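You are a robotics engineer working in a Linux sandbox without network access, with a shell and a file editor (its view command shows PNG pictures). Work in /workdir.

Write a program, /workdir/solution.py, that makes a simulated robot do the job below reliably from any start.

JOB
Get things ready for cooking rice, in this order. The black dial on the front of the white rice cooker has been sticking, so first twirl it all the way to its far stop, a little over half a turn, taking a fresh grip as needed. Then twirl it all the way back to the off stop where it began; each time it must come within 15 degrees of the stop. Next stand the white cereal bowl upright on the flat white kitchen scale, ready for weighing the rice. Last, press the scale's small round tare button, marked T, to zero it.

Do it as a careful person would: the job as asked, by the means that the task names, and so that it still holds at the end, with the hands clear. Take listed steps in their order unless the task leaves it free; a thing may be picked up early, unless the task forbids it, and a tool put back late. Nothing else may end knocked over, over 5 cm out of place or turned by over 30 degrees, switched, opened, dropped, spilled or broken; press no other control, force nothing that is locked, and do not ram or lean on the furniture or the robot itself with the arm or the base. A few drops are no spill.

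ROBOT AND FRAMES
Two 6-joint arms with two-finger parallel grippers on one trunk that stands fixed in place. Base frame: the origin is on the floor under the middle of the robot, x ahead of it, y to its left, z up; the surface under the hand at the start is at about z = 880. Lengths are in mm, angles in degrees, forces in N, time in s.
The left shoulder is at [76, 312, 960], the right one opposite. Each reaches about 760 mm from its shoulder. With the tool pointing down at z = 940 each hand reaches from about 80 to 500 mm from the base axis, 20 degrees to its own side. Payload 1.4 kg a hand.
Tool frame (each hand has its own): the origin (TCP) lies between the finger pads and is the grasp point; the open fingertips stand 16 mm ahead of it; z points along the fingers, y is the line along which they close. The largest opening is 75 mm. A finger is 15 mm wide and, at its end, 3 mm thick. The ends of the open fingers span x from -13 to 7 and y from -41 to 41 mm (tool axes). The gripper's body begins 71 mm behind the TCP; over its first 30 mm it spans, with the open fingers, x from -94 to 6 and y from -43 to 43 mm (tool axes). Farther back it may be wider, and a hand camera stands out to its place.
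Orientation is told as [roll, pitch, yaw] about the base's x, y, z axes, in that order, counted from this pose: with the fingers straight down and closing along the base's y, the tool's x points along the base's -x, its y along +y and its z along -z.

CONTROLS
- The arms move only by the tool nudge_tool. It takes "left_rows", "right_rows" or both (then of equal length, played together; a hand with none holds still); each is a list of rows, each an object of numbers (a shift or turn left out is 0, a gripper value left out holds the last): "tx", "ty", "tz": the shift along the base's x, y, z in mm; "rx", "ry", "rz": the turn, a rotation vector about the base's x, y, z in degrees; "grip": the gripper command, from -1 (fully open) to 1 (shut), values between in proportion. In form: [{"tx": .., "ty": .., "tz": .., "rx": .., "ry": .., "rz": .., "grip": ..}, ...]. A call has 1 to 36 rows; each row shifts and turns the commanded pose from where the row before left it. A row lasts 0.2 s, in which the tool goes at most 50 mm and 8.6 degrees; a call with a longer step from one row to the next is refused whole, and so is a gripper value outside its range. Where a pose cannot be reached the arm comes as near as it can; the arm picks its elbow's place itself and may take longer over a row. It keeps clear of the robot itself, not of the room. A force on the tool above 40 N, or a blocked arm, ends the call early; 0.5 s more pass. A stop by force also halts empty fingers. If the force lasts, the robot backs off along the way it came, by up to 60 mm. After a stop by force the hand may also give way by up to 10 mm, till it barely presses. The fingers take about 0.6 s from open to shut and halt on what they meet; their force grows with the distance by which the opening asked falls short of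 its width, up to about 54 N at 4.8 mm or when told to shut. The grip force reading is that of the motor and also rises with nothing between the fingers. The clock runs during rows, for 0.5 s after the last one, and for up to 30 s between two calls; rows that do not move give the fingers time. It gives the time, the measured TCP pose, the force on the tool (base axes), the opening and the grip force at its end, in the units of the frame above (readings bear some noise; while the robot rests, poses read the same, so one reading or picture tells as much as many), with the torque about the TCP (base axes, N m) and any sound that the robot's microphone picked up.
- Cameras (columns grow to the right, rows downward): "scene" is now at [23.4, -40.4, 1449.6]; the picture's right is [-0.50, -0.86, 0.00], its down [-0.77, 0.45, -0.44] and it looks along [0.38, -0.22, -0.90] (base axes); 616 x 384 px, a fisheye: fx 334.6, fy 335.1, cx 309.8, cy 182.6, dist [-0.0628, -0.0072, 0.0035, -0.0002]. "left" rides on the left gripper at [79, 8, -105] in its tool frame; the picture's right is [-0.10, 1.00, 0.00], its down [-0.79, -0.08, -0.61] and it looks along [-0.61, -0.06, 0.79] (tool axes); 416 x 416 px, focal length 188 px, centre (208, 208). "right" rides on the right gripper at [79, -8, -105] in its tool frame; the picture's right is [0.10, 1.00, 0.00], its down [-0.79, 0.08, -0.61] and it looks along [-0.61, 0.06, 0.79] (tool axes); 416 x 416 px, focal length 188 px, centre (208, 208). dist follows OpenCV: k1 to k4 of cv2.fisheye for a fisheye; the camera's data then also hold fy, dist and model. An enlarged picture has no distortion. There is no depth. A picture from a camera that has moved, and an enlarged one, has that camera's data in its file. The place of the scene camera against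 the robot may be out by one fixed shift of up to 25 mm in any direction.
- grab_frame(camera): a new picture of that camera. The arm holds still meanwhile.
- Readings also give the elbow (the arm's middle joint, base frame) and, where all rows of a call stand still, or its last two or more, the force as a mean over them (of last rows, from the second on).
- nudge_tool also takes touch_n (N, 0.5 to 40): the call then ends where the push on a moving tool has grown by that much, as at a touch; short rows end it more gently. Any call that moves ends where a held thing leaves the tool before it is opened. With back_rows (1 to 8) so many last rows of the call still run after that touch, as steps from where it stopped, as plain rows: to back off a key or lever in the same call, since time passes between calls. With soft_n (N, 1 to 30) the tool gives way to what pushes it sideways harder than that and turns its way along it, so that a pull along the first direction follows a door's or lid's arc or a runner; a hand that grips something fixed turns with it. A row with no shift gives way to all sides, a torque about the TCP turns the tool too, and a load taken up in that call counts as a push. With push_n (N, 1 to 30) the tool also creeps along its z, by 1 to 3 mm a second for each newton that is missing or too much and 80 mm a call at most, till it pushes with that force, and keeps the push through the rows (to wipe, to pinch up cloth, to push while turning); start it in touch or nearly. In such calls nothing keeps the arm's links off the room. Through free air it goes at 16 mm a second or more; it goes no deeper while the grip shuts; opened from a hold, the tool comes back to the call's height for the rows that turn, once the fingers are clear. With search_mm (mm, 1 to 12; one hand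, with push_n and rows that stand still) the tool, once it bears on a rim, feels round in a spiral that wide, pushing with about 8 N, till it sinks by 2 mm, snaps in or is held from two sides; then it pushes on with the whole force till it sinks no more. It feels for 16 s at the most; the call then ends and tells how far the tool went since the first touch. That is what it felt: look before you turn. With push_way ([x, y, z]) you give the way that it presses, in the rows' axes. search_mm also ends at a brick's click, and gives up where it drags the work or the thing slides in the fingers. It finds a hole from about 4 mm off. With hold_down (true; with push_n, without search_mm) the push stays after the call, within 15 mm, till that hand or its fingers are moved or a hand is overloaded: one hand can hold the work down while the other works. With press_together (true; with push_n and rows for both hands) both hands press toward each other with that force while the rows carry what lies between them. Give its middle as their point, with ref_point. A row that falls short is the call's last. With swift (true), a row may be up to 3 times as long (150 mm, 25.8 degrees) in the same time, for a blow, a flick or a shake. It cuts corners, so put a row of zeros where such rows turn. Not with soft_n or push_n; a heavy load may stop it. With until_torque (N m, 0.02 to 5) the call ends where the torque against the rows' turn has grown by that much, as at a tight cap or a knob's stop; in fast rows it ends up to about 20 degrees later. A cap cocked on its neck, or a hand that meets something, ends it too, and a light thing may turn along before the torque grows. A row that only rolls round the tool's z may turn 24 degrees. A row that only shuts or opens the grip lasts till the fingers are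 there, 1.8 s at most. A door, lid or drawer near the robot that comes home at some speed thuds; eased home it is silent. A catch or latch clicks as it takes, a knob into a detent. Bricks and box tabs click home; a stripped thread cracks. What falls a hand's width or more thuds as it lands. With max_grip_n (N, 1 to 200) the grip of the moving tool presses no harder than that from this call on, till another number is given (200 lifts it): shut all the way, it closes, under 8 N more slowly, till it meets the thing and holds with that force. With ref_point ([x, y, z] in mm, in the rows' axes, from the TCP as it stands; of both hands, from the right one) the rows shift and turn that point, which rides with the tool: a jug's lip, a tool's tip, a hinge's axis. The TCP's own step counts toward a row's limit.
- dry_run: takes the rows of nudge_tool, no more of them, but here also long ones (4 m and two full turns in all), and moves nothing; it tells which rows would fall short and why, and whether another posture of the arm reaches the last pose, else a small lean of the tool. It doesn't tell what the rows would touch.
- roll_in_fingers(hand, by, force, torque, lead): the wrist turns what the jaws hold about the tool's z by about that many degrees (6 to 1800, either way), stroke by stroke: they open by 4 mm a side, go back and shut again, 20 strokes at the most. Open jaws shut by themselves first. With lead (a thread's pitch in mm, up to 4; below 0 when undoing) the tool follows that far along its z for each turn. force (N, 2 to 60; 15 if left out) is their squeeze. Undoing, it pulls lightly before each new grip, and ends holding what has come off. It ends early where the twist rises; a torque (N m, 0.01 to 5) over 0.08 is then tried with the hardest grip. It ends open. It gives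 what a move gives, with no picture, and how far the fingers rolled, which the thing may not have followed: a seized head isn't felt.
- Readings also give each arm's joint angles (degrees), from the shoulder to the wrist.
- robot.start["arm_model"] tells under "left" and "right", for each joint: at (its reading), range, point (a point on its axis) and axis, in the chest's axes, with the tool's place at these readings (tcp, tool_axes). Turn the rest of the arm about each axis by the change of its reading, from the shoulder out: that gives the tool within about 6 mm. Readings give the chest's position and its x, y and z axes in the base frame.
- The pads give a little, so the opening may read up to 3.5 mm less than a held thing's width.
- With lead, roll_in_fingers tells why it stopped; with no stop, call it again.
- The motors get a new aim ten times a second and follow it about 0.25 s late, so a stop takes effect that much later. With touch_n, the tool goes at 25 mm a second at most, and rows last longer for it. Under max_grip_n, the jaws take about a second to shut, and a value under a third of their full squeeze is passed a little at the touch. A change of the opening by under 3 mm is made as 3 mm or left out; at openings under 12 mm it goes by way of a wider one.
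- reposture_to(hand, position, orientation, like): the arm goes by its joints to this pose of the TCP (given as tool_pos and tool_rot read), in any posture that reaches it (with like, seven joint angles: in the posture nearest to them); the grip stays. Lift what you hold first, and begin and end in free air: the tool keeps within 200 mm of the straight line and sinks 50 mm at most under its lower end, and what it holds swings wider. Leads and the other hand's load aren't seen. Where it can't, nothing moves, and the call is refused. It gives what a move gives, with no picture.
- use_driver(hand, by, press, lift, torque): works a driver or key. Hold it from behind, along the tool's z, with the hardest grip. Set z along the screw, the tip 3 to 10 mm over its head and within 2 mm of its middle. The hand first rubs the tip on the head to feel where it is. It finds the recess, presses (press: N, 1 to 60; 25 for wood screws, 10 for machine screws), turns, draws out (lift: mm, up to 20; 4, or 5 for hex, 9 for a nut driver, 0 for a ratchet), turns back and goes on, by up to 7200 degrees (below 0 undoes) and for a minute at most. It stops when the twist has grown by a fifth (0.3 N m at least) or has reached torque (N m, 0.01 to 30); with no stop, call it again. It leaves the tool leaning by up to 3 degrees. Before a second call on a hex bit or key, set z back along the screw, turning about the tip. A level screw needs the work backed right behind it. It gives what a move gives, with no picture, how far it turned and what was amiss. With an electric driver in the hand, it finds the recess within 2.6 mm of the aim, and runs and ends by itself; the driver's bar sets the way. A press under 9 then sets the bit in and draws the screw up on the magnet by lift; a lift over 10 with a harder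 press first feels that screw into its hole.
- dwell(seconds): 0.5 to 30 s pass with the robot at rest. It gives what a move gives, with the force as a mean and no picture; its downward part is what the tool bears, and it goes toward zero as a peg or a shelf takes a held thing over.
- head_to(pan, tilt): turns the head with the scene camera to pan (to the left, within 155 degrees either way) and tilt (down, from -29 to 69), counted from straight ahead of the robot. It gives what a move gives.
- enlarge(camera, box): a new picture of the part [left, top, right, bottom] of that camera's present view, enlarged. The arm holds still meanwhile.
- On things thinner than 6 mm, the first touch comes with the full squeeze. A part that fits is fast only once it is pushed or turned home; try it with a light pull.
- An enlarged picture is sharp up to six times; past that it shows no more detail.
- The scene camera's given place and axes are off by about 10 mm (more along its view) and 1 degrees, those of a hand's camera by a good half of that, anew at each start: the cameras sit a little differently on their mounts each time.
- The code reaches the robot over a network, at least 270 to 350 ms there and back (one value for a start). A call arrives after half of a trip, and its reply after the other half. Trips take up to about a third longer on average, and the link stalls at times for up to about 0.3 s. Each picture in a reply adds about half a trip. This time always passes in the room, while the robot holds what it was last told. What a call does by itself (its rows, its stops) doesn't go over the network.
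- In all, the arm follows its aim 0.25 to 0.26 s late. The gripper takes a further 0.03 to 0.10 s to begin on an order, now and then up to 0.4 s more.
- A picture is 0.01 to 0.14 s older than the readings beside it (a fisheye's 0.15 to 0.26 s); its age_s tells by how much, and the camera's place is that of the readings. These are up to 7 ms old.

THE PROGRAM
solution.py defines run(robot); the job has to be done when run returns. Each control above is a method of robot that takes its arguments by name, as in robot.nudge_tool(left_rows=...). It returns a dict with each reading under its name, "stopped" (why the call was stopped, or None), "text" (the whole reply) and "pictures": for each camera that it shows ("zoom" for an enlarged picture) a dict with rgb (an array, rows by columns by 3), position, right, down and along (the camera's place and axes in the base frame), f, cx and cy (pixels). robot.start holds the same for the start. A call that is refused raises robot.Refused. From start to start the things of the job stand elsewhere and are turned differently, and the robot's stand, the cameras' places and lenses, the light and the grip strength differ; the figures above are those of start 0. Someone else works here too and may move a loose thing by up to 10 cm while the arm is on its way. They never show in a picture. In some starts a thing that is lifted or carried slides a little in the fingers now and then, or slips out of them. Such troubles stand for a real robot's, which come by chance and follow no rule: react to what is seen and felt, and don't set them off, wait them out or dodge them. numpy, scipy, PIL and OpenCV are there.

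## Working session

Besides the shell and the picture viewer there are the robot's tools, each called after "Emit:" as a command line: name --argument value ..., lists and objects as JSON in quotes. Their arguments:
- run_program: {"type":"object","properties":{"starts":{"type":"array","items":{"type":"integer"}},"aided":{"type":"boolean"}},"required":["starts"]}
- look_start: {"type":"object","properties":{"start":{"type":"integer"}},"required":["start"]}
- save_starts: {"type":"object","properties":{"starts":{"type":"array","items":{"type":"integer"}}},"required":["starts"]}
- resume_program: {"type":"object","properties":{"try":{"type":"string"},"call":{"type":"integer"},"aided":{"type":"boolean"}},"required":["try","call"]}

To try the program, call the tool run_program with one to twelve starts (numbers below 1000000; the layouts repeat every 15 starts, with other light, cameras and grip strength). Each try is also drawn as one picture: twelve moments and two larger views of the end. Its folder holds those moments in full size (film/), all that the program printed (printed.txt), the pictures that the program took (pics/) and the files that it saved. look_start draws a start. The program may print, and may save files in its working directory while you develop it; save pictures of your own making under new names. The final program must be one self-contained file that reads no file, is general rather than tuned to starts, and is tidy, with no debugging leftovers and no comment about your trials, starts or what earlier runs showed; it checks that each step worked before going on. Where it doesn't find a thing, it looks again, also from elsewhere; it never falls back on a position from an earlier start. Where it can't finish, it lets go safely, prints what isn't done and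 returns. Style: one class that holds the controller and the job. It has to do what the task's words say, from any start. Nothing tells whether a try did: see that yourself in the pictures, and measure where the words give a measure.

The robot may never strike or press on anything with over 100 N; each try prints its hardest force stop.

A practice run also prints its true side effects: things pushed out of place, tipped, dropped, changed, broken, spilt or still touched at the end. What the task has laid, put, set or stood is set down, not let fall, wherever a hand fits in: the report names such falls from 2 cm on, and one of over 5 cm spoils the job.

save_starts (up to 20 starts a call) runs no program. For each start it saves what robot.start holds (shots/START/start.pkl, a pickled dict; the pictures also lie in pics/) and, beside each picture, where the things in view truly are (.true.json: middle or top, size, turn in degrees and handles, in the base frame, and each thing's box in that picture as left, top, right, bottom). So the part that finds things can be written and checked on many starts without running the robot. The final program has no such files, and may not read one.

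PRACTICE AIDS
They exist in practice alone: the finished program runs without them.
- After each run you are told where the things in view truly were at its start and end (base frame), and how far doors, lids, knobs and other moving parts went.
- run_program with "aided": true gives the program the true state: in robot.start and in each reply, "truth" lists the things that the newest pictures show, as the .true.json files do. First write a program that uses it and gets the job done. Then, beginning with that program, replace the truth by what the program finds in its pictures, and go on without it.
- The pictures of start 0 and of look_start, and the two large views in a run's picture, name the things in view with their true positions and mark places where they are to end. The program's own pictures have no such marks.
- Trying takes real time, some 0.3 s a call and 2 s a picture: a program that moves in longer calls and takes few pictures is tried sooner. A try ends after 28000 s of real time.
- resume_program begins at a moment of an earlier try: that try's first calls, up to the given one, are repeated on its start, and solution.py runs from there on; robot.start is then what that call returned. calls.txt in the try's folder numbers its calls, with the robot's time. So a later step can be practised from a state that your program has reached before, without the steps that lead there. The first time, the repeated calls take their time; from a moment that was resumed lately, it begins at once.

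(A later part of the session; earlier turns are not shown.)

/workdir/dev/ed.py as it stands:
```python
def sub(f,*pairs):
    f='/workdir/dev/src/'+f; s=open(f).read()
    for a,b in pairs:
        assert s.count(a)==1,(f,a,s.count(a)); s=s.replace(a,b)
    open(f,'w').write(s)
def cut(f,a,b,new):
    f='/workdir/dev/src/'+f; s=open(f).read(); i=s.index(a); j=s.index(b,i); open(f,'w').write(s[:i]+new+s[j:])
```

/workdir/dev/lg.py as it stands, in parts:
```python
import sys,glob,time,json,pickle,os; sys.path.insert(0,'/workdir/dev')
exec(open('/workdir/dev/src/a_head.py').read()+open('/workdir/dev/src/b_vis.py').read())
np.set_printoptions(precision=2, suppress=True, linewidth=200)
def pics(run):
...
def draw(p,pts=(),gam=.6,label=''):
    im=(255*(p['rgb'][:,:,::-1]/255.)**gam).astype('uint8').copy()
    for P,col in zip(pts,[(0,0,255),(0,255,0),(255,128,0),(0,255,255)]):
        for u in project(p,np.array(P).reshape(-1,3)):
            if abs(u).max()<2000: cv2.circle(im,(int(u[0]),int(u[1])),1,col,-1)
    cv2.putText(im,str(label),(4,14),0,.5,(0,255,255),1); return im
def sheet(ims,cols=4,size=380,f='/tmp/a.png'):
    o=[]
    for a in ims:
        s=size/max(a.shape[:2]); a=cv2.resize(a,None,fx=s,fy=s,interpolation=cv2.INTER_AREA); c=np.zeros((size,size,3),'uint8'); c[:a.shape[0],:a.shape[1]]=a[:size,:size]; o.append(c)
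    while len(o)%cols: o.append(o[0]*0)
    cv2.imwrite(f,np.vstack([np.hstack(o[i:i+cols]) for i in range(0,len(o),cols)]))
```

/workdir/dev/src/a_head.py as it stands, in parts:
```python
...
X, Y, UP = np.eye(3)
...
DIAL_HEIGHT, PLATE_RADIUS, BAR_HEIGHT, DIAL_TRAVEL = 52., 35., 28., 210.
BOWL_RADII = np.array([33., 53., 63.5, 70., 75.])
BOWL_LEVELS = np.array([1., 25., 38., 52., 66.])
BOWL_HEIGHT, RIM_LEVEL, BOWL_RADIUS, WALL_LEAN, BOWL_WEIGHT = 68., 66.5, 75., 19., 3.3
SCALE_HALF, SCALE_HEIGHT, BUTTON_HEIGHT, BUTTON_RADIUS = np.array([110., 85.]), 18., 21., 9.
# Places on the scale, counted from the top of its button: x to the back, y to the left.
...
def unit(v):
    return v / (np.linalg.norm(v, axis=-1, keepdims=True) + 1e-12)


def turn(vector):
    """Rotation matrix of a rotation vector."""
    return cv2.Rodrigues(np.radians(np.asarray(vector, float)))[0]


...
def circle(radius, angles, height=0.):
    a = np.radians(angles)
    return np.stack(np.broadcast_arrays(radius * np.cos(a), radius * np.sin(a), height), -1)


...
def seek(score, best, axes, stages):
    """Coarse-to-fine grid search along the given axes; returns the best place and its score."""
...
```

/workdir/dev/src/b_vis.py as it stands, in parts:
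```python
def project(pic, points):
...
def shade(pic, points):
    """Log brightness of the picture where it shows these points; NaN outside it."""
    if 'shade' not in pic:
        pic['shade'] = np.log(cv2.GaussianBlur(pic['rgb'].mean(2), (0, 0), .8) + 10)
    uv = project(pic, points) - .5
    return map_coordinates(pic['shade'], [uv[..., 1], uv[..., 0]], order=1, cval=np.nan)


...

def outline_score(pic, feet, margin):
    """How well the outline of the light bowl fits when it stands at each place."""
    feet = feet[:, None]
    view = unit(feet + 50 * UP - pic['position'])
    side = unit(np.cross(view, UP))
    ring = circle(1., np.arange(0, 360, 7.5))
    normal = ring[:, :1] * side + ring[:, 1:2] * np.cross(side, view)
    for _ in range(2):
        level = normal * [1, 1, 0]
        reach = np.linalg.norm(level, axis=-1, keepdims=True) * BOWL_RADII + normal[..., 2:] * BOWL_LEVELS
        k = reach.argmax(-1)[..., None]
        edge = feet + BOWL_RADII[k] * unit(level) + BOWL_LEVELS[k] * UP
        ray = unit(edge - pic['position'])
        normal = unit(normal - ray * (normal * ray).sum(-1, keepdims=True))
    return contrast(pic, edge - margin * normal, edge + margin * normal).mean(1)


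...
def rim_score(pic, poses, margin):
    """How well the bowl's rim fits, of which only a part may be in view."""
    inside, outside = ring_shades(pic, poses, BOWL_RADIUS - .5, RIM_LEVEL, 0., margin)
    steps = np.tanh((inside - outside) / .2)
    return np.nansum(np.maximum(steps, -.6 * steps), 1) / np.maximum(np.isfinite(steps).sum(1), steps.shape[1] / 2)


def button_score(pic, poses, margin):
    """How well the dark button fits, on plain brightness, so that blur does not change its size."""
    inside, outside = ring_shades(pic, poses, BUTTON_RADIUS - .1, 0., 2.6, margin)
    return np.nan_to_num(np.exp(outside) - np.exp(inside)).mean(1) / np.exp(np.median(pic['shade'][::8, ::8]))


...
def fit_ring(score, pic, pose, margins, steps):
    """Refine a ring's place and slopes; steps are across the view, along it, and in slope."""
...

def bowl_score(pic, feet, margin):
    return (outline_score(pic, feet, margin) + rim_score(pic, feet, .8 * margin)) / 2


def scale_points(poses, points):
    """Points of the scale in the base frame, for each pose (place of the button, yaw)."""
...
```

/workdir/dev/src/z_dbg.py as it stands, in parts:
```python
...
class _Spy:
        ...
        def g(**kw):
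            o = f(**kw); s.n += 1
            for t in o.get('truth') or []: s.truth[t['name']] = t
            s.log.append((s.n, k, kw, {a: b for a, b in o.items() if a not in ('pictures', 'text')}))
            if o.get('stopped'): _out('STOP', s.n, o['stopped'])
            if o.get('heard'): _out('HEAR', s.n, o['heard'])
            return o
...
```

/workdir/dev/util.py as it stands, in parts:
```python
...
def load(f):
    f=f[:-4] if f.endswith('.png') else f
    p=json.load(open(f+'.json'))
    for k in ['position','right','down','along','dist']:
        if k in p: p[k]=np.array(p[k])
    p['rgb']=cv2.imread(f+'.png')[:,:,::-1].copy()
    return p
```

```bash
cd /workdir; cat > /tmp/s.py <<'E'
exec(open('/workdir/dev/lg.py').read())
def nominal(p,tilt,side=1,depth=10):
    place,axes=p['tool']
    s,c=np.sin(np.radians(19)),np.cos(np.radians(19))
    out=X; along,across=-s*out-c*UP, side*(c*out-s*UP)
    A=np.stack([np.cross(across,along),across,along],1)@turn([0,-tilt,0])
    tcp=69*out+(68-depth)*UP
    R=axes@A.T
    return place-R@tcp,R
ims=[]
for run,k,tilt in (('014_start4',129,42),('014_start4',148,50),('014_start7',141,50),('014_start8',132,50),('014_start10',135,42)):
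    p=pics(run)[k]; foot,R=nominal(p,tilt)
    a=np.arange(0,360,3.)
    rings=[foot+circle(r,a,h)@R.T for r,h in zip(BOWL_RADII,BOWL_LEVELS)]
    q=dict(p); q['rgb']=cv2.resize(p['rgb'],None,fx=2,fy=2); q['f']*=2; q['cx']*=2; q['cy']*=2
    ims.append(draw(q,[rings[4],rings[0],np.vstack(rings[1:4])],.8,f'{run[4:]} {k}')[:520,:700])
    print(foot,R[:,2])
sheet(ims,3,600)
E
python3 /tmp/s.py
```

```text
[550.51 -12.01 915.1 ] [-0.01  0.06  1.  ]
[555.62  34.45 920.04] [0.   0.01 1.  ]
[590.86  20.78 923.27] [-0.01 -0.    1.  ]
[588.59 -44.02 935.48] [-0. -0.  1.]
[542.1   11.65 911.63] [-0.   -0.01  1.  ]
```

View /tmp/a.png

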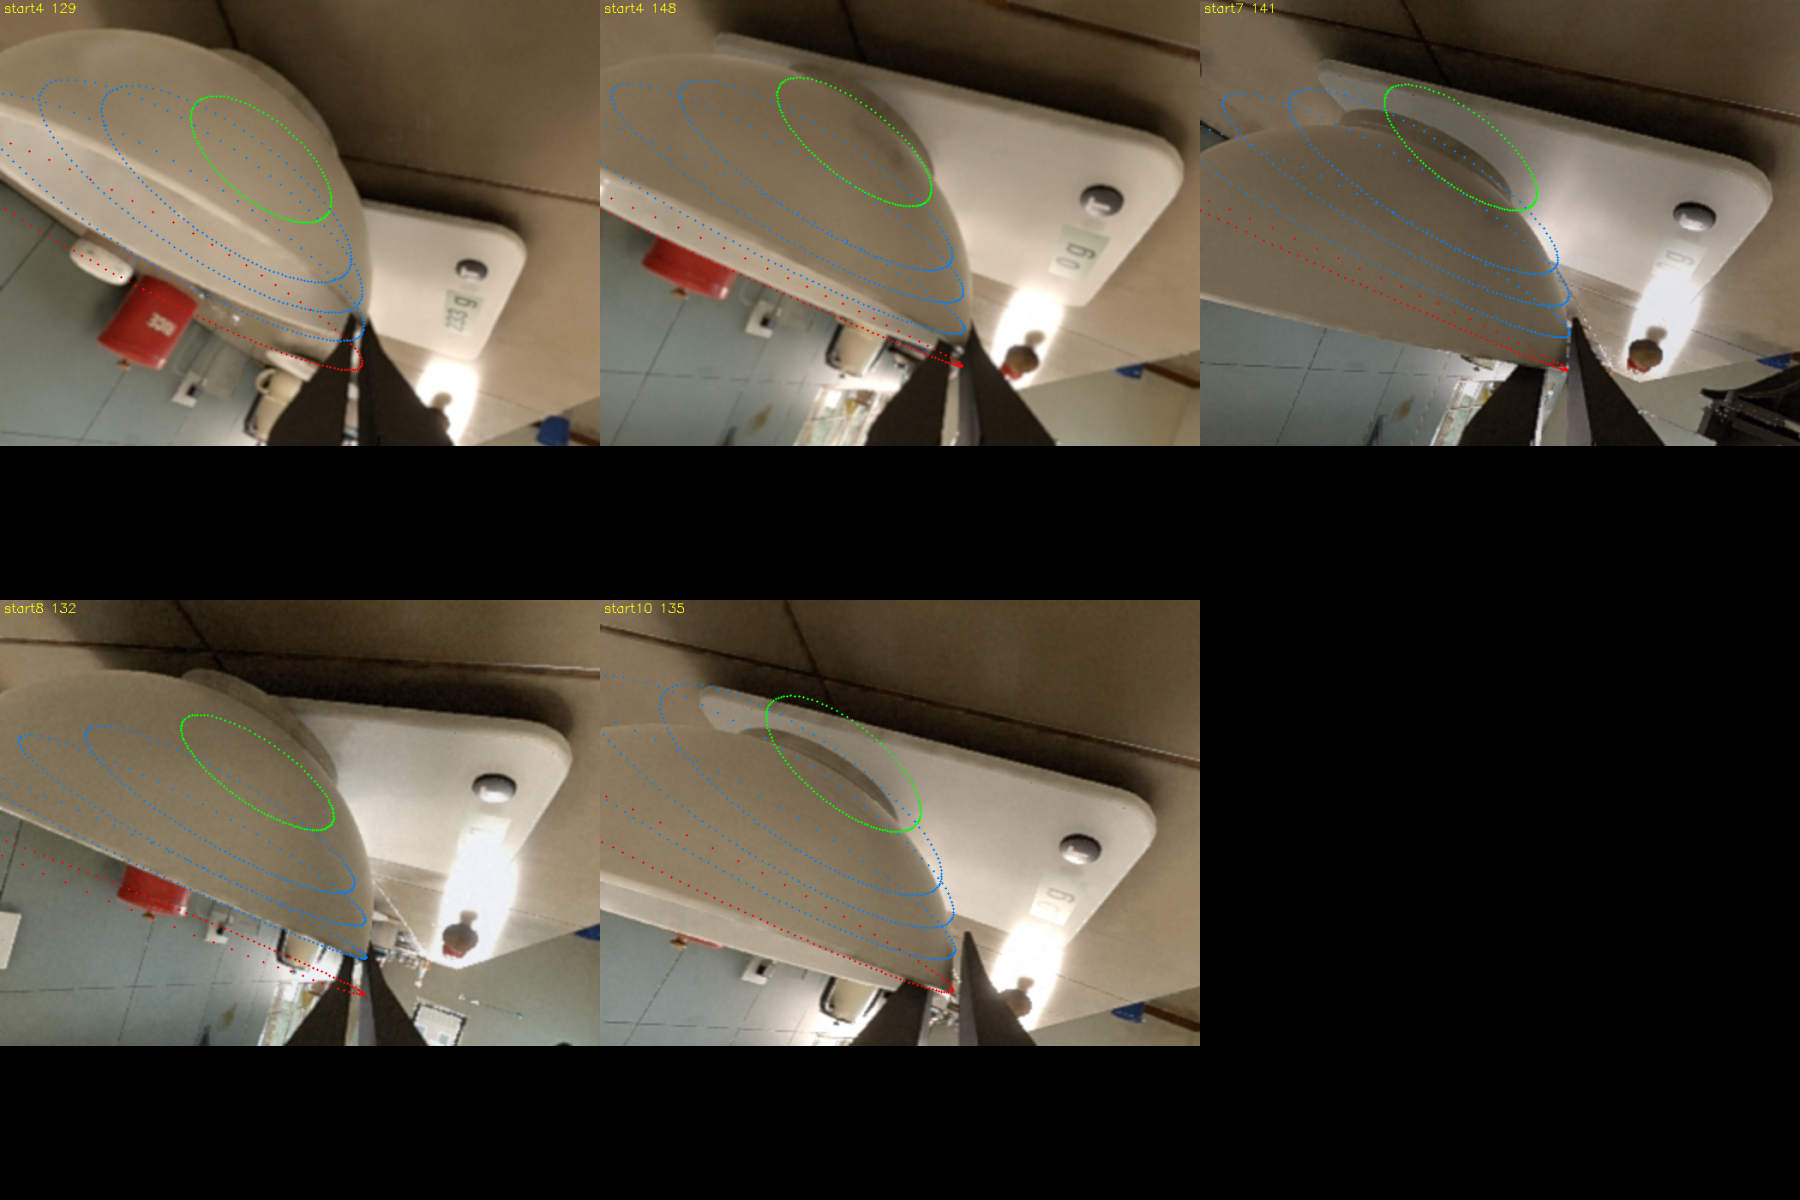

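```bash
cd /workdir; cat > dev/h1.py <<'E'
exec(open('/workdir/dev/lg.py').read())
def nominal(p,tilt,side=1,depth=10,lean=19):
    place,axes=p['tool']
    s,c=np.sin(np.radians(lean)),np.cos(np.radians(lean))
    out=X; along,across=-s*out-c*UP, side*(c*out-s*UP)
    A=np.stack([np.cross(across,along),across,along],1)@turn([0,-tilt,0])
    tcp=69*out+(68-depth)*UP
    R=axes@A.T
    return place-R@tcp,R
def tilts(slopes):
    return Rotation.from_rotvec(np.cross(np.c_[slopes,0*slopes[:,0]],UP)).as_matrix()
def outline(pic,feet,frames,margin,n=72):
    eye=np.einsum('nij,ni->nj',frames,pic['position']-feet)[:,None]
    view=unit(50*UP-eye); side=unit(np.cross(view,UP))
    ring=circle(1.,np.arange(0,360,360/n))
    normal=ring[:,:1]*side+ring[:,1:2]*np.cross(side,view)
    for _ in range(3):
        level=normal*[1,1,0]
        reach=np.linalg.norm(level,axis=-1,keepdims=True)*BOWL_RADII+normal[...,2:]*BOWL_LEVELS
        k=reach.argmax(-1)[...,None]
        edge=BOWL_RADII[k]*unit(level)+BOWL_LEVELS[k]*UP
        ray=unit(edge-eye)
        normal=unit(normal-ray*(normal*ray).sum(-1,keepdims=True))
    return [feet[:,None]+(edge+m*normal)@frames.transpose(0,2,1) for m in (-margin,margin)]
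E
cat > /tmp/s.py <<'E'
exec(open('/workdir/dev/h1.py').read())
ims=[]
for run,k,tilt in (('014_start4',129,42),('014_start4',148,50),('014_start7',141,50),('014_start8',132,50),('014_start10',135,42)):
    p=pics(run)[k]; foot,R=nominal(p,tilt)
    e=outline(p,foot[None],R[None],0)[0][0]
    q=dict(p); q['rgb']=cv2.resize(p['rgb'],None,fx=2,fy=2); q['f']*=2; q['cx']*=2; q['cy']*=2
    ims.append(draw(q,[e],.8,f'{run[4:]} {k}')[:520,:700])
sheet(ims,3,500)
E
python3 /tmp/s.py; grep -o '"cereal bowl[^}]*}' shots/0/*.true.json | head -2; ls shots | head -20
```

```text
0
1
10
11
12
13
14
2
3
4
5
6
7
8
9grep: shots/0/*.true.json: No such file or directory
```

View /tmp/a.png

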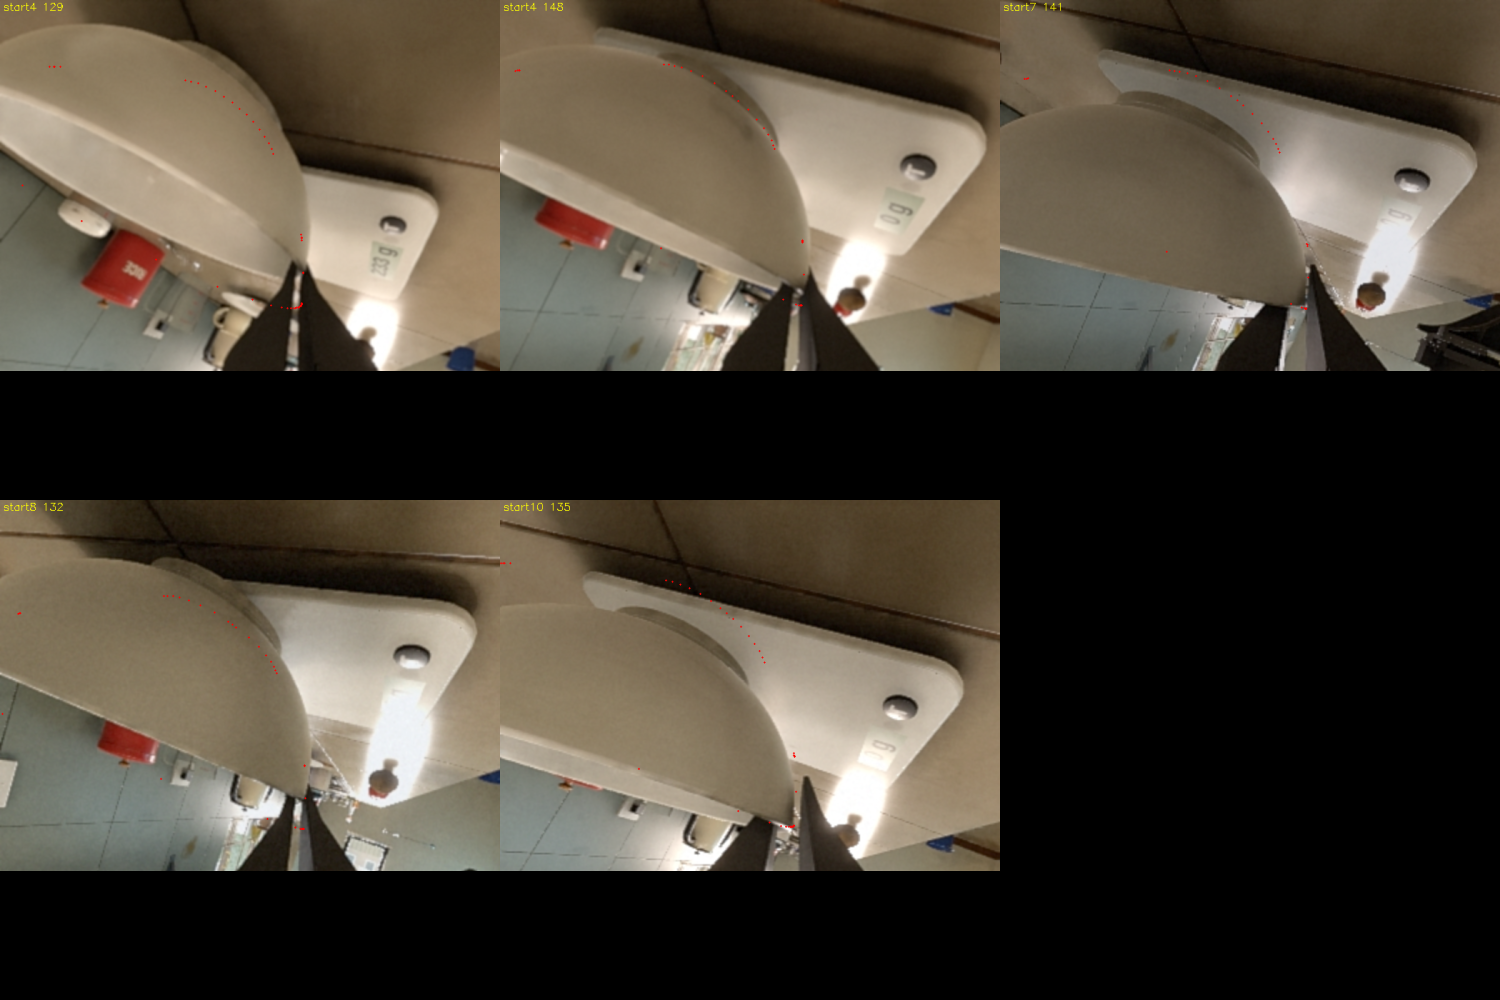

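```bash
cd /workdir; ls shots/0 shots/0/pics; python3 - <<'E'
import json,glob
f=glob.glob('/workdir/shots/0/pics/*scene*.true.json')[0]
d=json.load(open(f))
for t in (d if isinstance(d,list) else d.get('things',d)):
    if 'bowl' in str(t): print(t)
E
cat > dev/h2.py <<'E'
exec(open('/workdir/dev/h1.py').read())
from scipy.interpolate import PchipInterpolator, CubicSpline
def contour(pic,foot,R,H,Rr,rf,rimr,rimh):
    """edge points and surface normals: body contour, foot edge, rim"""
    eye=(pic['position']-foot)@R
    er=np.hypot(*eye[:2]); az=np.arctan2(eye[1],eye[0])
    sp=CubicSpline(H,Rr,bc_type='natural')
    h=np.linspace(H[0]+3,H[-1]-1,60); r=sp(h); dr=sp(h,1)
    c=(r-dr*(h-eye[2]))/er; ok=np.abs(c)<1
    P=[];N=[];K=[]
    for s in (1,-1):
        th=az+s*np.arccos(np.clip(c,-1,1))
        P.append(np.c_[r*np.cos(th),r*np.sin(th),h]); N.append(unit(np.c_[np.cos(th),np.sin(th),-dr])); K.append(ok)
    # rim (whole ring), foot (near half, where seen)
    for rad,lev,kind in ((rimr,rimh,'rim'),(rf,0.5,'foot')):
        th=az+np.radians(np.arange(-180,180,5.)); p=np.c_[rad*np.cos(th),rad*np.sin(th),lev+0*th]
        t=np.c_[-np.sin(th),np.cos(th),0*th]; n=unit(np.cross(t,p-eye))
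        mid=np.array([0,0,40.]); n*=np.sign(((p-mid)*n).sum(1))[:,None]
        if kind=='rim':
            k=((p-eye)*np.c_[np.cos(th),np.sin(th),-sp(H[-1],1)+0*th]).sum(1)*np.sign(eye[2]-lev)>0
        else:
            # hidden if the ray to the eye passes through the body
            s=np.linspace(.01,.6,60)[:,None,None]; q=p+s*(eye-p)
            inside=(q[...,2]>H[0])&(q[...,2]<H[-1])&(np.hypot(q[...,0],q[...,1])<sp(np.clip(q[...,2],H[0],H[-1]))+1)
            k=~inside.any(0)&(np.cos(th-az)>.35)
        P.append(p);N.append(n);K.append(k)
    P,N,K=np.vstack(P),np.vstack(N),np.concatenate(K)
    return foot+P@R.T,N@R.T,K
def posed(x,foot,R):
    piv=foot+R@(50*UP); R2=turn(R@np.r_[x[3:5],0])@R
    return piv+x[:3]-R2@(50*UP),R2
def targets(pic,P,N,w):
    s=np.linspace(-w,w,41); L=shade(pic,P[:,None]+s[:,None]*N[:,None]); g=np.abs(np.gradient(L,axis=1))
    ok=np.isfinite(g).all(1); g=np.nan_to_num(g); i=g.argmax(1)
    uvlen=np.linalg.norm(project(pic,P+w*N)-project(pic,P-w*N),axis=1)/40
    ok&=(g.max(1)/uvlen>.03)&(i>0)&(i<40)
    return unit(P+s[i][:,None]*N-pic['position']),ok
def resid(pic,P,N,rays):
    d=P-pic['position']; dist=np.linalg.norm(d,axis=1)
    return ((rays*dist[:,None]-d)*N).sum(1)*188/dist
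E
cat > /tmp/s.py <<'E'
exec(open('/workdir/dev/h2.py').read())
import re
S=[]
for run in ('014_start4','014_start7','014_start8','014_start10'):
    P=pics(run)
    for l in open(f'/workdir/runs/{run}/log.txt'):
        m=re.match(r'#(\d+) (rim|bowl) \[([^\]]*)\] \[([^\]]*)\] ([\d.]+)',l)
        if m and float(m[5])>.54 and not(run.endswith('7') and int(m[1])>150):
            S.append([P[int(m[1])],np.array(m[3].split(),float),np.eye(3),run[9:]+' '+m[1]])
print(len(S))
H=np.array([6,14,25,38,52,65.]); prof=np.array([32,42,53,63.5,70,74.6, 33, 66.5])
def C(s,prof,x=np.zeros(5)): return contour(s[0],*posed(x,s[1],s[2]),H,prof[:6],prof[6],74.5,prof[7])
def fitposes(ws):
    for s in S:
        for w in ws:
            P,N,K=C(s,prof); rays,ok=targets(s[0],P,N,w); ok&=K
            f=least_squares(lambda x:np.r_[resid(s[0],*C(s,prof,x)[:2],rays)[ok],.05*x],np.zeros(5),loss='cauchy',f_scale=w/4)
            s[1],s[2]=posed(f.x,s[1],s[2])
fitposes((7,5,3))
for it in range(4):
    T=[]
    for s in S:
        P,N,K=C(s,prof); rays,ok=targets(s[0],P,N,2.5); T.append((rays,ok&K))
    def F(v):
        return np.concatenate([resid(s[0],*C(s,v[:8],v[8+5*i:13+5*i])[:2],T[i][0])[T[i][1]] for i,s in enumerate(S)]+[.05*v[8:],.3*(v[:8]-prof),[5*(v[7]-66.5)]])
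    f=least_squares(F,np.r_[prof,np.zeros(5*len(S))],loss='cauchy',f_scale=.5,max_nfev=8)
    prof=f.x[:8]
    for i,s in enumerate(S): s[1],s[2]=posed(f.x[8+5*i:13+5*i],s[1],s[2])
    print(prof,np.median(np.abs(f.fun)))
ims=[]
for s in S:
    P,N,K=C(s,prof); print(s[3],s[1],s[2][:2,2]*57)
    p=s[0]; q=dict(p); q['rgb']=cv2.resize(p['rgb'],None,fx=2,fy=2); q['f']*=2; q['cx']*=2; q['cy']*=2
    ims.append(draw(q,[P[K][::2]],.8,s[3])[:500,100:600])
sheet(ims[:12],4,400)
E
time python3 /tmp/s.py
```

```text
shots/0:
pics
start.pkl

shots/0/pics:
000_left.json
000_left.png
000_left.true.json
000_right.json
000_right.png
000_right.true.json
000_scene.json
000_scene.png
000_scene.true.json
{'name': 'cereal bowl', 'centre': [394.0, -143.0, 914.0], 'size': [150.0, 148.0, 68.0], 'yaw': 67.0, 'tilt': 0, 'foot_top_z': [880.0, 948.0], 'box': [230, 86, 307, 152]}
15
[29.64 41.14 53.4  63.97 70.43 74.16 31.1  69.4 ] 0.1935379905520525
[30.21 40.65 52.89 63.36 70.2  73.66 29.14 70.89] 0.16679632290854052
[29.04 39.89 52.47 62.97 70.01 73.47 28.22 71.65] 0.16378526749874492
[28.93 39.49 52.14 62.74 69.85 73.38 27.15 72.23] 0.1551956240274861
4 7 [ 551.   -145.14  873.03] [0.15 0.05]
4 9 [ 554.2  -141.78  869.81] [-1.82 -0.81]
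4 121 [431.75 -81.89 870.61] [-1.05  1.62]
4 123 [435.46 -77.23 872.73] [-3.04 -1.25]
4 140 [577.02 121.68 889.06] [-1.02 -1.61]
4 142 [575.59 118.86 891.47] [-1.31 -0.45]
7 7 [ 569.91 -148.99  879.82] [-4.54  1.  ]
7 9 [ 561.06 -142.31  878.96] [-0.52 -0.98]
7 133 [494.07 -98.76 882.66] [-5.1  -5.95]
8 108 [ 450.75 -277.19  879.04] [-2.55 -1.19]
8 110 [ 444.8  -286.33  876.86] [-0.34  0.02]
10 7 [ 538.1  -236.48  873.17] [ 0.88 -2.56]
10 9 [ 539.97 -243.48  871.63] [-0.61 -0.64]
10 127 [418.74 -81.1  872.46] [ 1.33 -1.41]
10 129 [422.63 -87.15 873.26] [-0.41  0.06]
real	0m15.588s
user	0m17.988s
sys	0m0.128s
```

View /tmp/a.png

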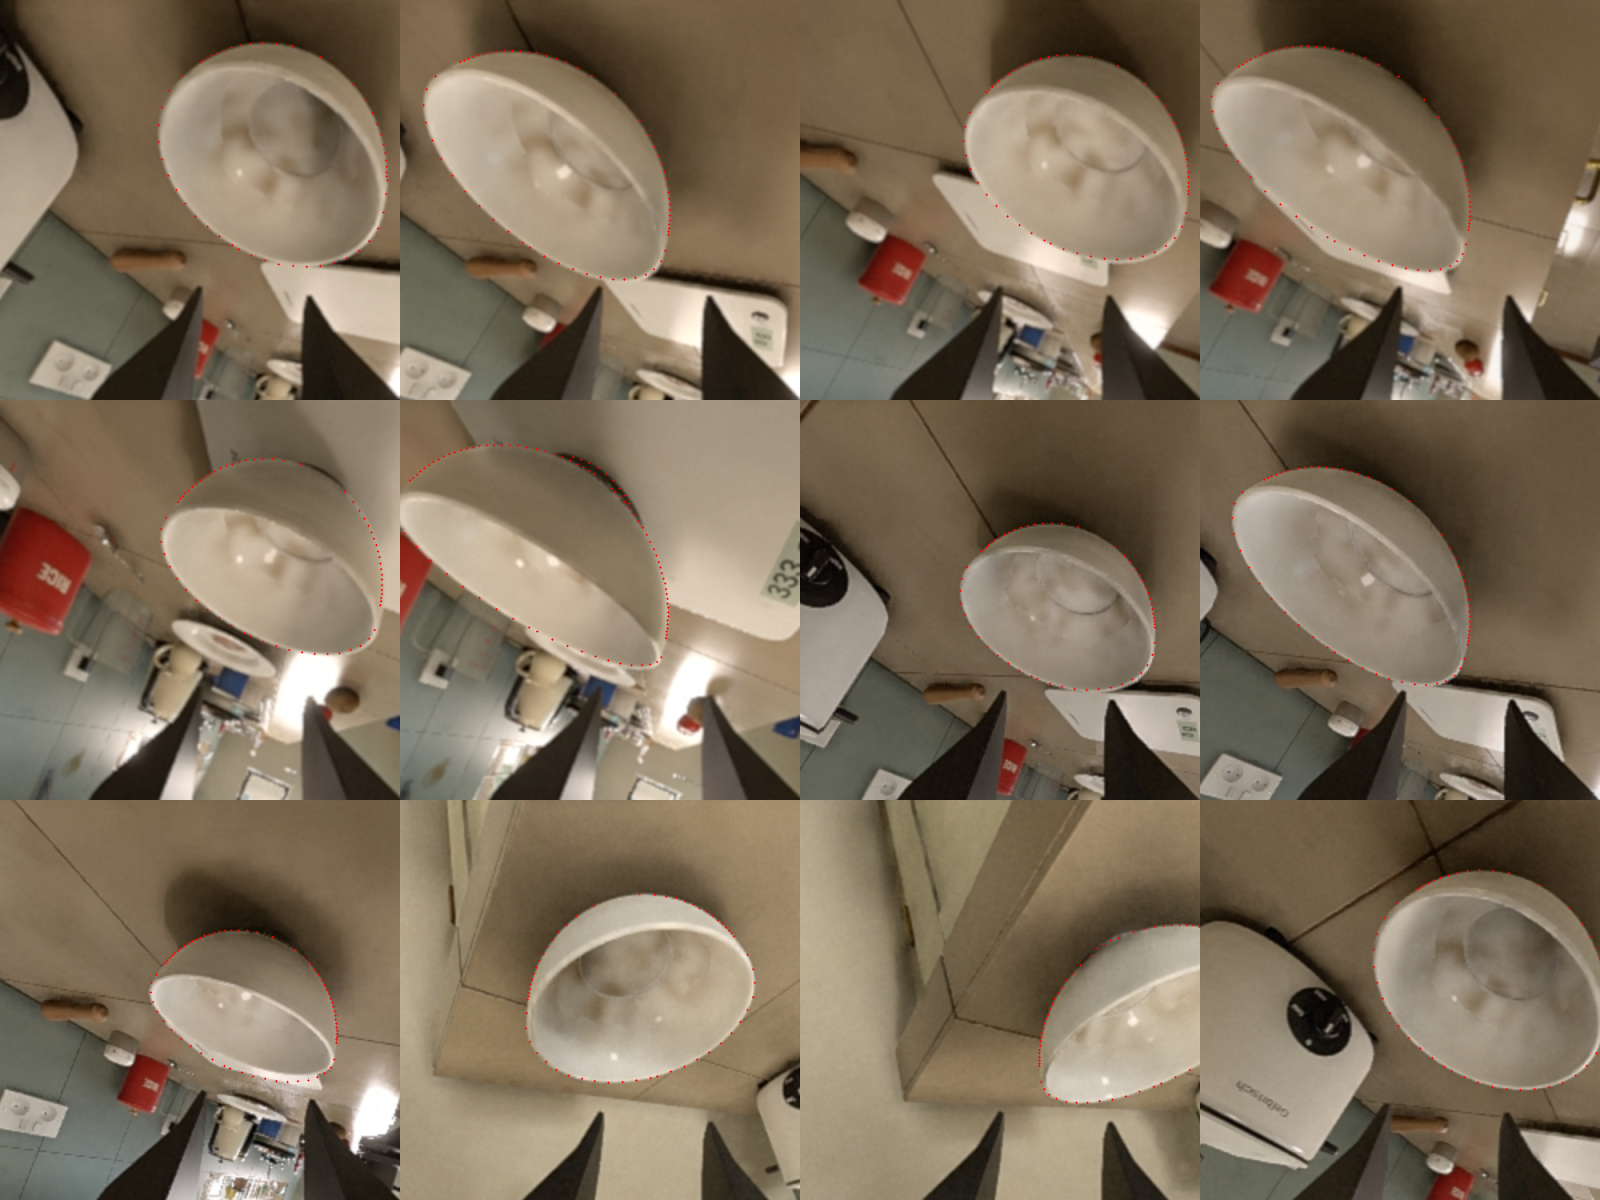

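```bash
cd /workdir; cp -r dev/src dev/src_v1; cat > /tmp/e.py <<'E'
exec(open('/workdir/dev/ed.py').read())
sub('a_head.py',("""BOWL_RADII = np.array([33., 53., 63.5, 70., 75.])
BOWL_LEVELS = np.array([1., 25., 38., 52., 66.])
BOWL_HEIGHT, RIM_LEVEL, BOWL_RADIUS, WALL_LEAN, BOWL_WEIGHT = 68., 66.5, 75., 19., 3.3
""","""# The bowl is the lower part of a ball, on a foot ring.
BOWL_RADIUS, BALL_LEVEL, RIM_LEVEL, FOOT_RADIUS, WALL_LEAN, BOWL_WEIGHT = 75., 74., 67., 33., 19., 3.3
"""))
cut('b_vis.py','def outline_score','def button_score','''def ring_axes(poses):
    """A pose is a place, with or without the two level parts of the axis of what lies there."""
    leans = poses[:, None, 3:] if poses.shape[1] == 5 else np.zeros((len(poses), 1, 2))
    return np.concatenate([leans, np.sqrt(1 - (leans ** 2).sum(-1, keepdims=True))], -1)


def ring_shades(pic, poses, radius, skirt, margin):
    """Shades just inside and just outside a ring's edge, all round; the skirt is a wall below its near half."""
    axis, ring = ring_axes(poses), circle(radius, np.arange(0, 360, 5))
    ring = ring - (ring * axis).sum(-1, keepdims=True) / (1 + axis[..., 2:]) * (UP + axis)
    edge = poses[:, None, :3] + ring
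    normal = unit(np.cross(edge - pic['position'], np.cross(axis, ring)))
    edge = edge - skirt * (normal[..., 2:] < 0) * UP
    return shade(pic, edge - margin * normal), shade(pic, edge + margin * normal)


def wall_shades(pic, poses, margin):
    """Shades just inside and just outside the outline of the bowl's wall, for poses of its rim."""
    axis = ring_axes(poses)
    centre = poses[:, None, :3] + (BALL_LEVEL - RIM_LEVEL) * axis
    sight = pic['position'] - centre
    sine = np.minimum(BOWL_RADIUS / np.linalg.norm(sight, axis=-1, keepdims=True), 1.)
    side, arc = unit(np.cross(axis, sight)), circle(1., np.arange(0, 181, 4))
    normal = sine * unit(sight) + np.sqrt(1 - sine ** 2) * (arc[:, :1] * side + arc[:, 1:2] * np.cross(side, unit(sight)))
    level = BALL_LEVEL + BOWL_RADIUS * (normal * axis).sum(-1)
    return [np.where((8 < level) & (level < RIM_LEVEL), shade(pic, centre + (BOWL_RADIUS + m) * normal), np.nan)
            for m in (-margin, margin)]


def bowl_score(pic, poses, margin, darker=.6, soft=.2):
    """How well the bowl's wall and rim fit; parts may be out of view, or darker than what lies behind them."""
    total = 0.
    for inside, outside in (wall_shades(pic, poses, margin), ring_shades(pic, poses, BOWL_RADIUS - .5, 0., margin)):
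        steps = np.tanh((inside - outside) / soft)
        seen = np.maximum(np.isfinite(steps).sum(1), steps.shape[1] / 2)
        total += np.nansum(np.maximum(steps, -darker * steps), 1) / seen / 2
    return total


''')
sub('b_vis.py',("BUTTON_RADIUS - .1, 0., 2.6, margin","BUTTON_RADIUS - .1, 2.6, margin"),
("""def bowl_score(pic, feet, margin):
    return (outline_score(pic, feet, margin) + rim_score(pic, feet, .8 * margin)) / 2


""",""))
E
python3 /tmp/e.py; cat >> dev/lg.py <<'E'

def bowl_pts(p,pose):
    pose=np.r_[pose,0,0][:5]; a=ring_axes(pose[None])[0,0]
    ring=circle(74.5,np.arange(0,360,5)); rot=lambda v: v-(v@a)[:,None]/(1+a[2])*(UP+a)
    c=pose[:3]+7*a; s=p['position']-c; sn=75/np.linalg.norm(s); side=unit(np.cross(a,s)); arc=circle(1.,np.arange(0,181,4))
    n=sn*unit(s)+np.sqrt(1-sn*sn)*(arc[:,:1]*side+arc[:,1:2]*np.cross(side,unit(s))); l=74+75*n@a
    return [pose[:3]+rot(ring),(c+75*n)[(l>8)&(l<67)],pose[:3]-67*a+rot(ring*33/74.5)]
def big(p,k=2):
    q=dict(p); q['rgb']=cv2.resize(p['rgb'],None,fx=k,fy=k); q['f']*=k; q['cx']*=k; q['cy']*=k
    if 'fy' in q: q['fy']*=k
    return q
E
cat > /tmp/s.py <<'E'
exec(open('/workdir/dev/h1.py').read())
import re
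S=[]
for run in ('013_start1','013_start6','014_start4','014_start7','014_start8','014_start10'):
    P=pics(run)
    for l in open(f'/workdir/runs/{run}/log.txt'):
        m=re.match(r'#(\d+) plan \[([^\]]*)\]',l)
        if m: foot=np.array(m[2].split(),float)
        m=re.match(r'#(\d+) bowl ',l)
        if m and int(m[1]) not in (166,173,180): S.append((P[int(m[1])],foot,run[9:]+' '+m[1]))
ims=[]
for p,foot,name in S:
    t=time.time()
    rim,_=seek(lambda c: bowl_score(p,c,5.,.3,.3),foot+RIM_LEVEL*UP,np.eye(3),[((50,50,15),(5,5,5))])
    ring,q=fit_ring(bowl_score,p,np.r_[rim,0,0],(4.,2.,1.2),(2,3,.03))
    print(name,rim-RIM_LEVEL*UP,ring[:3]-RIM_LEVEL*UP,ring[3:]*57,'%.2f %.1fs'%(q,time.time()-t))
    ims.append(draw(big(p),bowl_pts(p,ring)[:2],.8,name)[:500,150:650])
sheet(ims,5,330)
E
python3 /tmp/s.py
```

```text
1 7 [ 521.74 -187.52  895.  ] [ 525.29 -185.44  892.92] [-2.56 -2.56] 0.93 0.2s
1 140 [432.84 -86.33 895.  ] [434.72 -87.08 895.37] [-1.71 -1.71] 0.83 0.1s
6 7 [ 558.62 -177.01  875.  ] [ 564.79 -172.63  870.  ] [ 2.56 -1.28] 0.96 0.1s
6 116 [ 496.1  -122.53  865.  ] [ 498.1  -122.87  866.77] [ 3.85 -0.43] 0.84 0.1s
4 7 [ 549.02 -144.5   875.  ] [ 551.66 -143.94  877.39] [-0.43  1.28] 0.92 0.1s
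4 121 [428.27 -83.2  880.  ] [429.73 -79.75 877.5 ] [0.85 1.28] 0.84 0.1s
4 140 [578.49 124.64 893.  ] [573.54 115.42 898.06] [-0.43  0.85] 0.66 0.1s
7 7 [ 559.44 -152.36  890.  ] [ 562.75 -147.94  887.44] [-2.99  1.28] 0.90 0.1s
7 133 [ 481.81 -108.96  895.  ] [ 486.92 -107.91  888.3 ] [-3.42  1.28] 0.80 0.1s
7 152 [616.01 131.56 908.  ] [614.06 127.4  908.65] [-2.99 -0.43] 0.67 0.1s
7 159 [616.01 131.56 908.  ] [613.84 126.73 908.88] [-3.42  0.  ] 0.67 0.1s
8 108 [ 442.94 -273.03  890.  ] [ 446.98 -278.39  884.98] [-2.14 -1.28] 0.93 0.1s
8 124 [ 472.21 -127.77  875.  ] [ 470.64 -134.18  880.9 ] [ 0.85 -0.43] 0.73 0.1s
10 7 [ 532.51 -244.95  885.  ] [ 539.41 -238.85  878.5 ] [ 0.85 -1.71] 0.96 0.1s
10 127 [420.05 -84.68 875.  ] [419.77 -82.79 879.26] [ 2.56 -1.71] 0.83 0.1s
```

View /tmp/a.png

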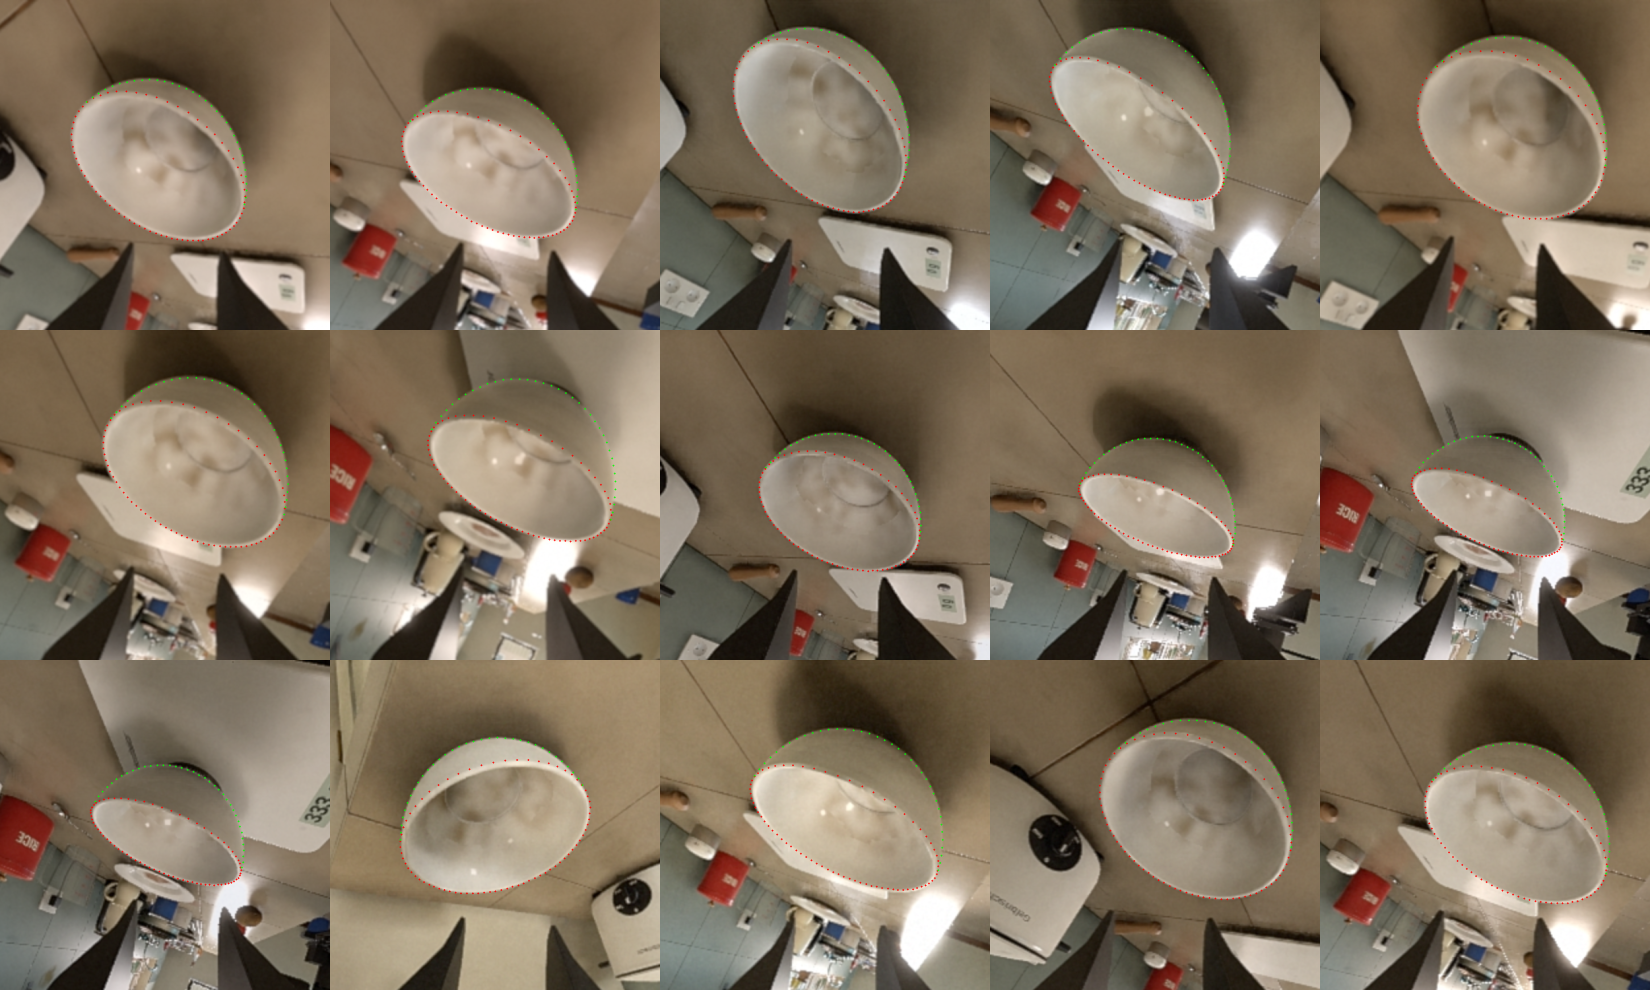

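```bash
cd /workdir; cat > /tmp/s.py <<'E'
exec(open('/workdir/dev/h1.py').read())
ims=[]
for run,k,tilt in (('014_start4',129,42),('014_start4',148,50),('014_start7',141,50),('014_start8',132,50),('014_start10',135,42),('013_start1',148,42),('013_start6',0,50)):
    P=pics(run)
    if k not in P: k=[j for j in P if 2<P[j]['gap']<20][0]
    p=P[k]; foot,R=nominal(p,tilt); place,axes=p['tool']
    t=time.time()
    rim=foot+67*R[:,2]
    A=np.zeros((5,5)); A[:3,:3]=axes.T; A[3:,3:]=np.eye(2)
    pose,q0=seek(lambda c: bowl_score(p,c,3.,1.),np.r_[rim-5*UP,0,0],A,[((24,6,24,.3,.3),(6,6,6,.1,.1))])
    ring,q=fit_ring(lambda pic,c,m: bowl_score(pic,c,m,1.)+1.7*(c[:,3:]**2).sum(1),p,pose,(2.,1.),(2,3,.03))
    a=ring_axes(ring[None])[0,0]; f=ring[:3]-67*a
    print(run,k,p['gap'],'rim',ring[:3]-rim,'foot',f-foot,'lean',(a-R[:,2])*57,'%.2f %.2f %.1fs'%(q0,q,time.time()-t), 'normal',axes[:,1]@(ring[:3]+7*a-place))
    ims.append(draw(big(p),bowl_pts(p,ring),.8,run)[:520,:700])
sheet(ims,4,420)
E
python3 /tmp/s.py
```

```text
014_start4 129 2.5 rim [ -4.7  -28.63   0.28] foot [-11.86 -38.21   1.86] lean [ 6.09  8.15 -1.35] 0.89 0.81 0.3s normal -73.30892641622651
014_start4 148 3.4 rim [ -1.26 -22.22  -0.06] foot [ -1.53 -24.37  -0.01] lean [ 0.23  1.83 -0.04] 0.92 0.81 0.2s normal -73.24105740473
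014_start7 141 9.2 rim [ -6.8  -26.43  17.29] foot [  6.36 -29.64  18.78] lean [-11.19   2.73  -1.27] 0.76 0.68 0.3s normal -74.48643927359312
014_start8 132 4.0 rim [  1.57 -26.47 -11.01] foot [  1.9  -30.42 -10.91] lean [-0.28  3.36 -0.09] 0.89 0.80 0.2s normal -76.3744393514701
014_start10 135 10.6 rim [ -2.42 -10.39  13.52] foot [  7.27 -12.29  14.24] lean [-8.25  1.61 -0.62] 0.88 0.77 0.2s normal -73.66440001288227
013_start1 148 9.9 rim [  0.3  -13.16  14.23] foot [ 11.23 -11.48  15.23] lean [-9.3  -1.42 -0.85] 0.82 0.76 0.3s normal -76.90300323600025
013_start6 124 8.9 rim [ -3.59 -11.97  16.01] foot [ 11.05 -15.51  17.78] lean [-12.46   3.01  -1.51] 0.79 0.69 0.2s normal -73.79034245990323
```

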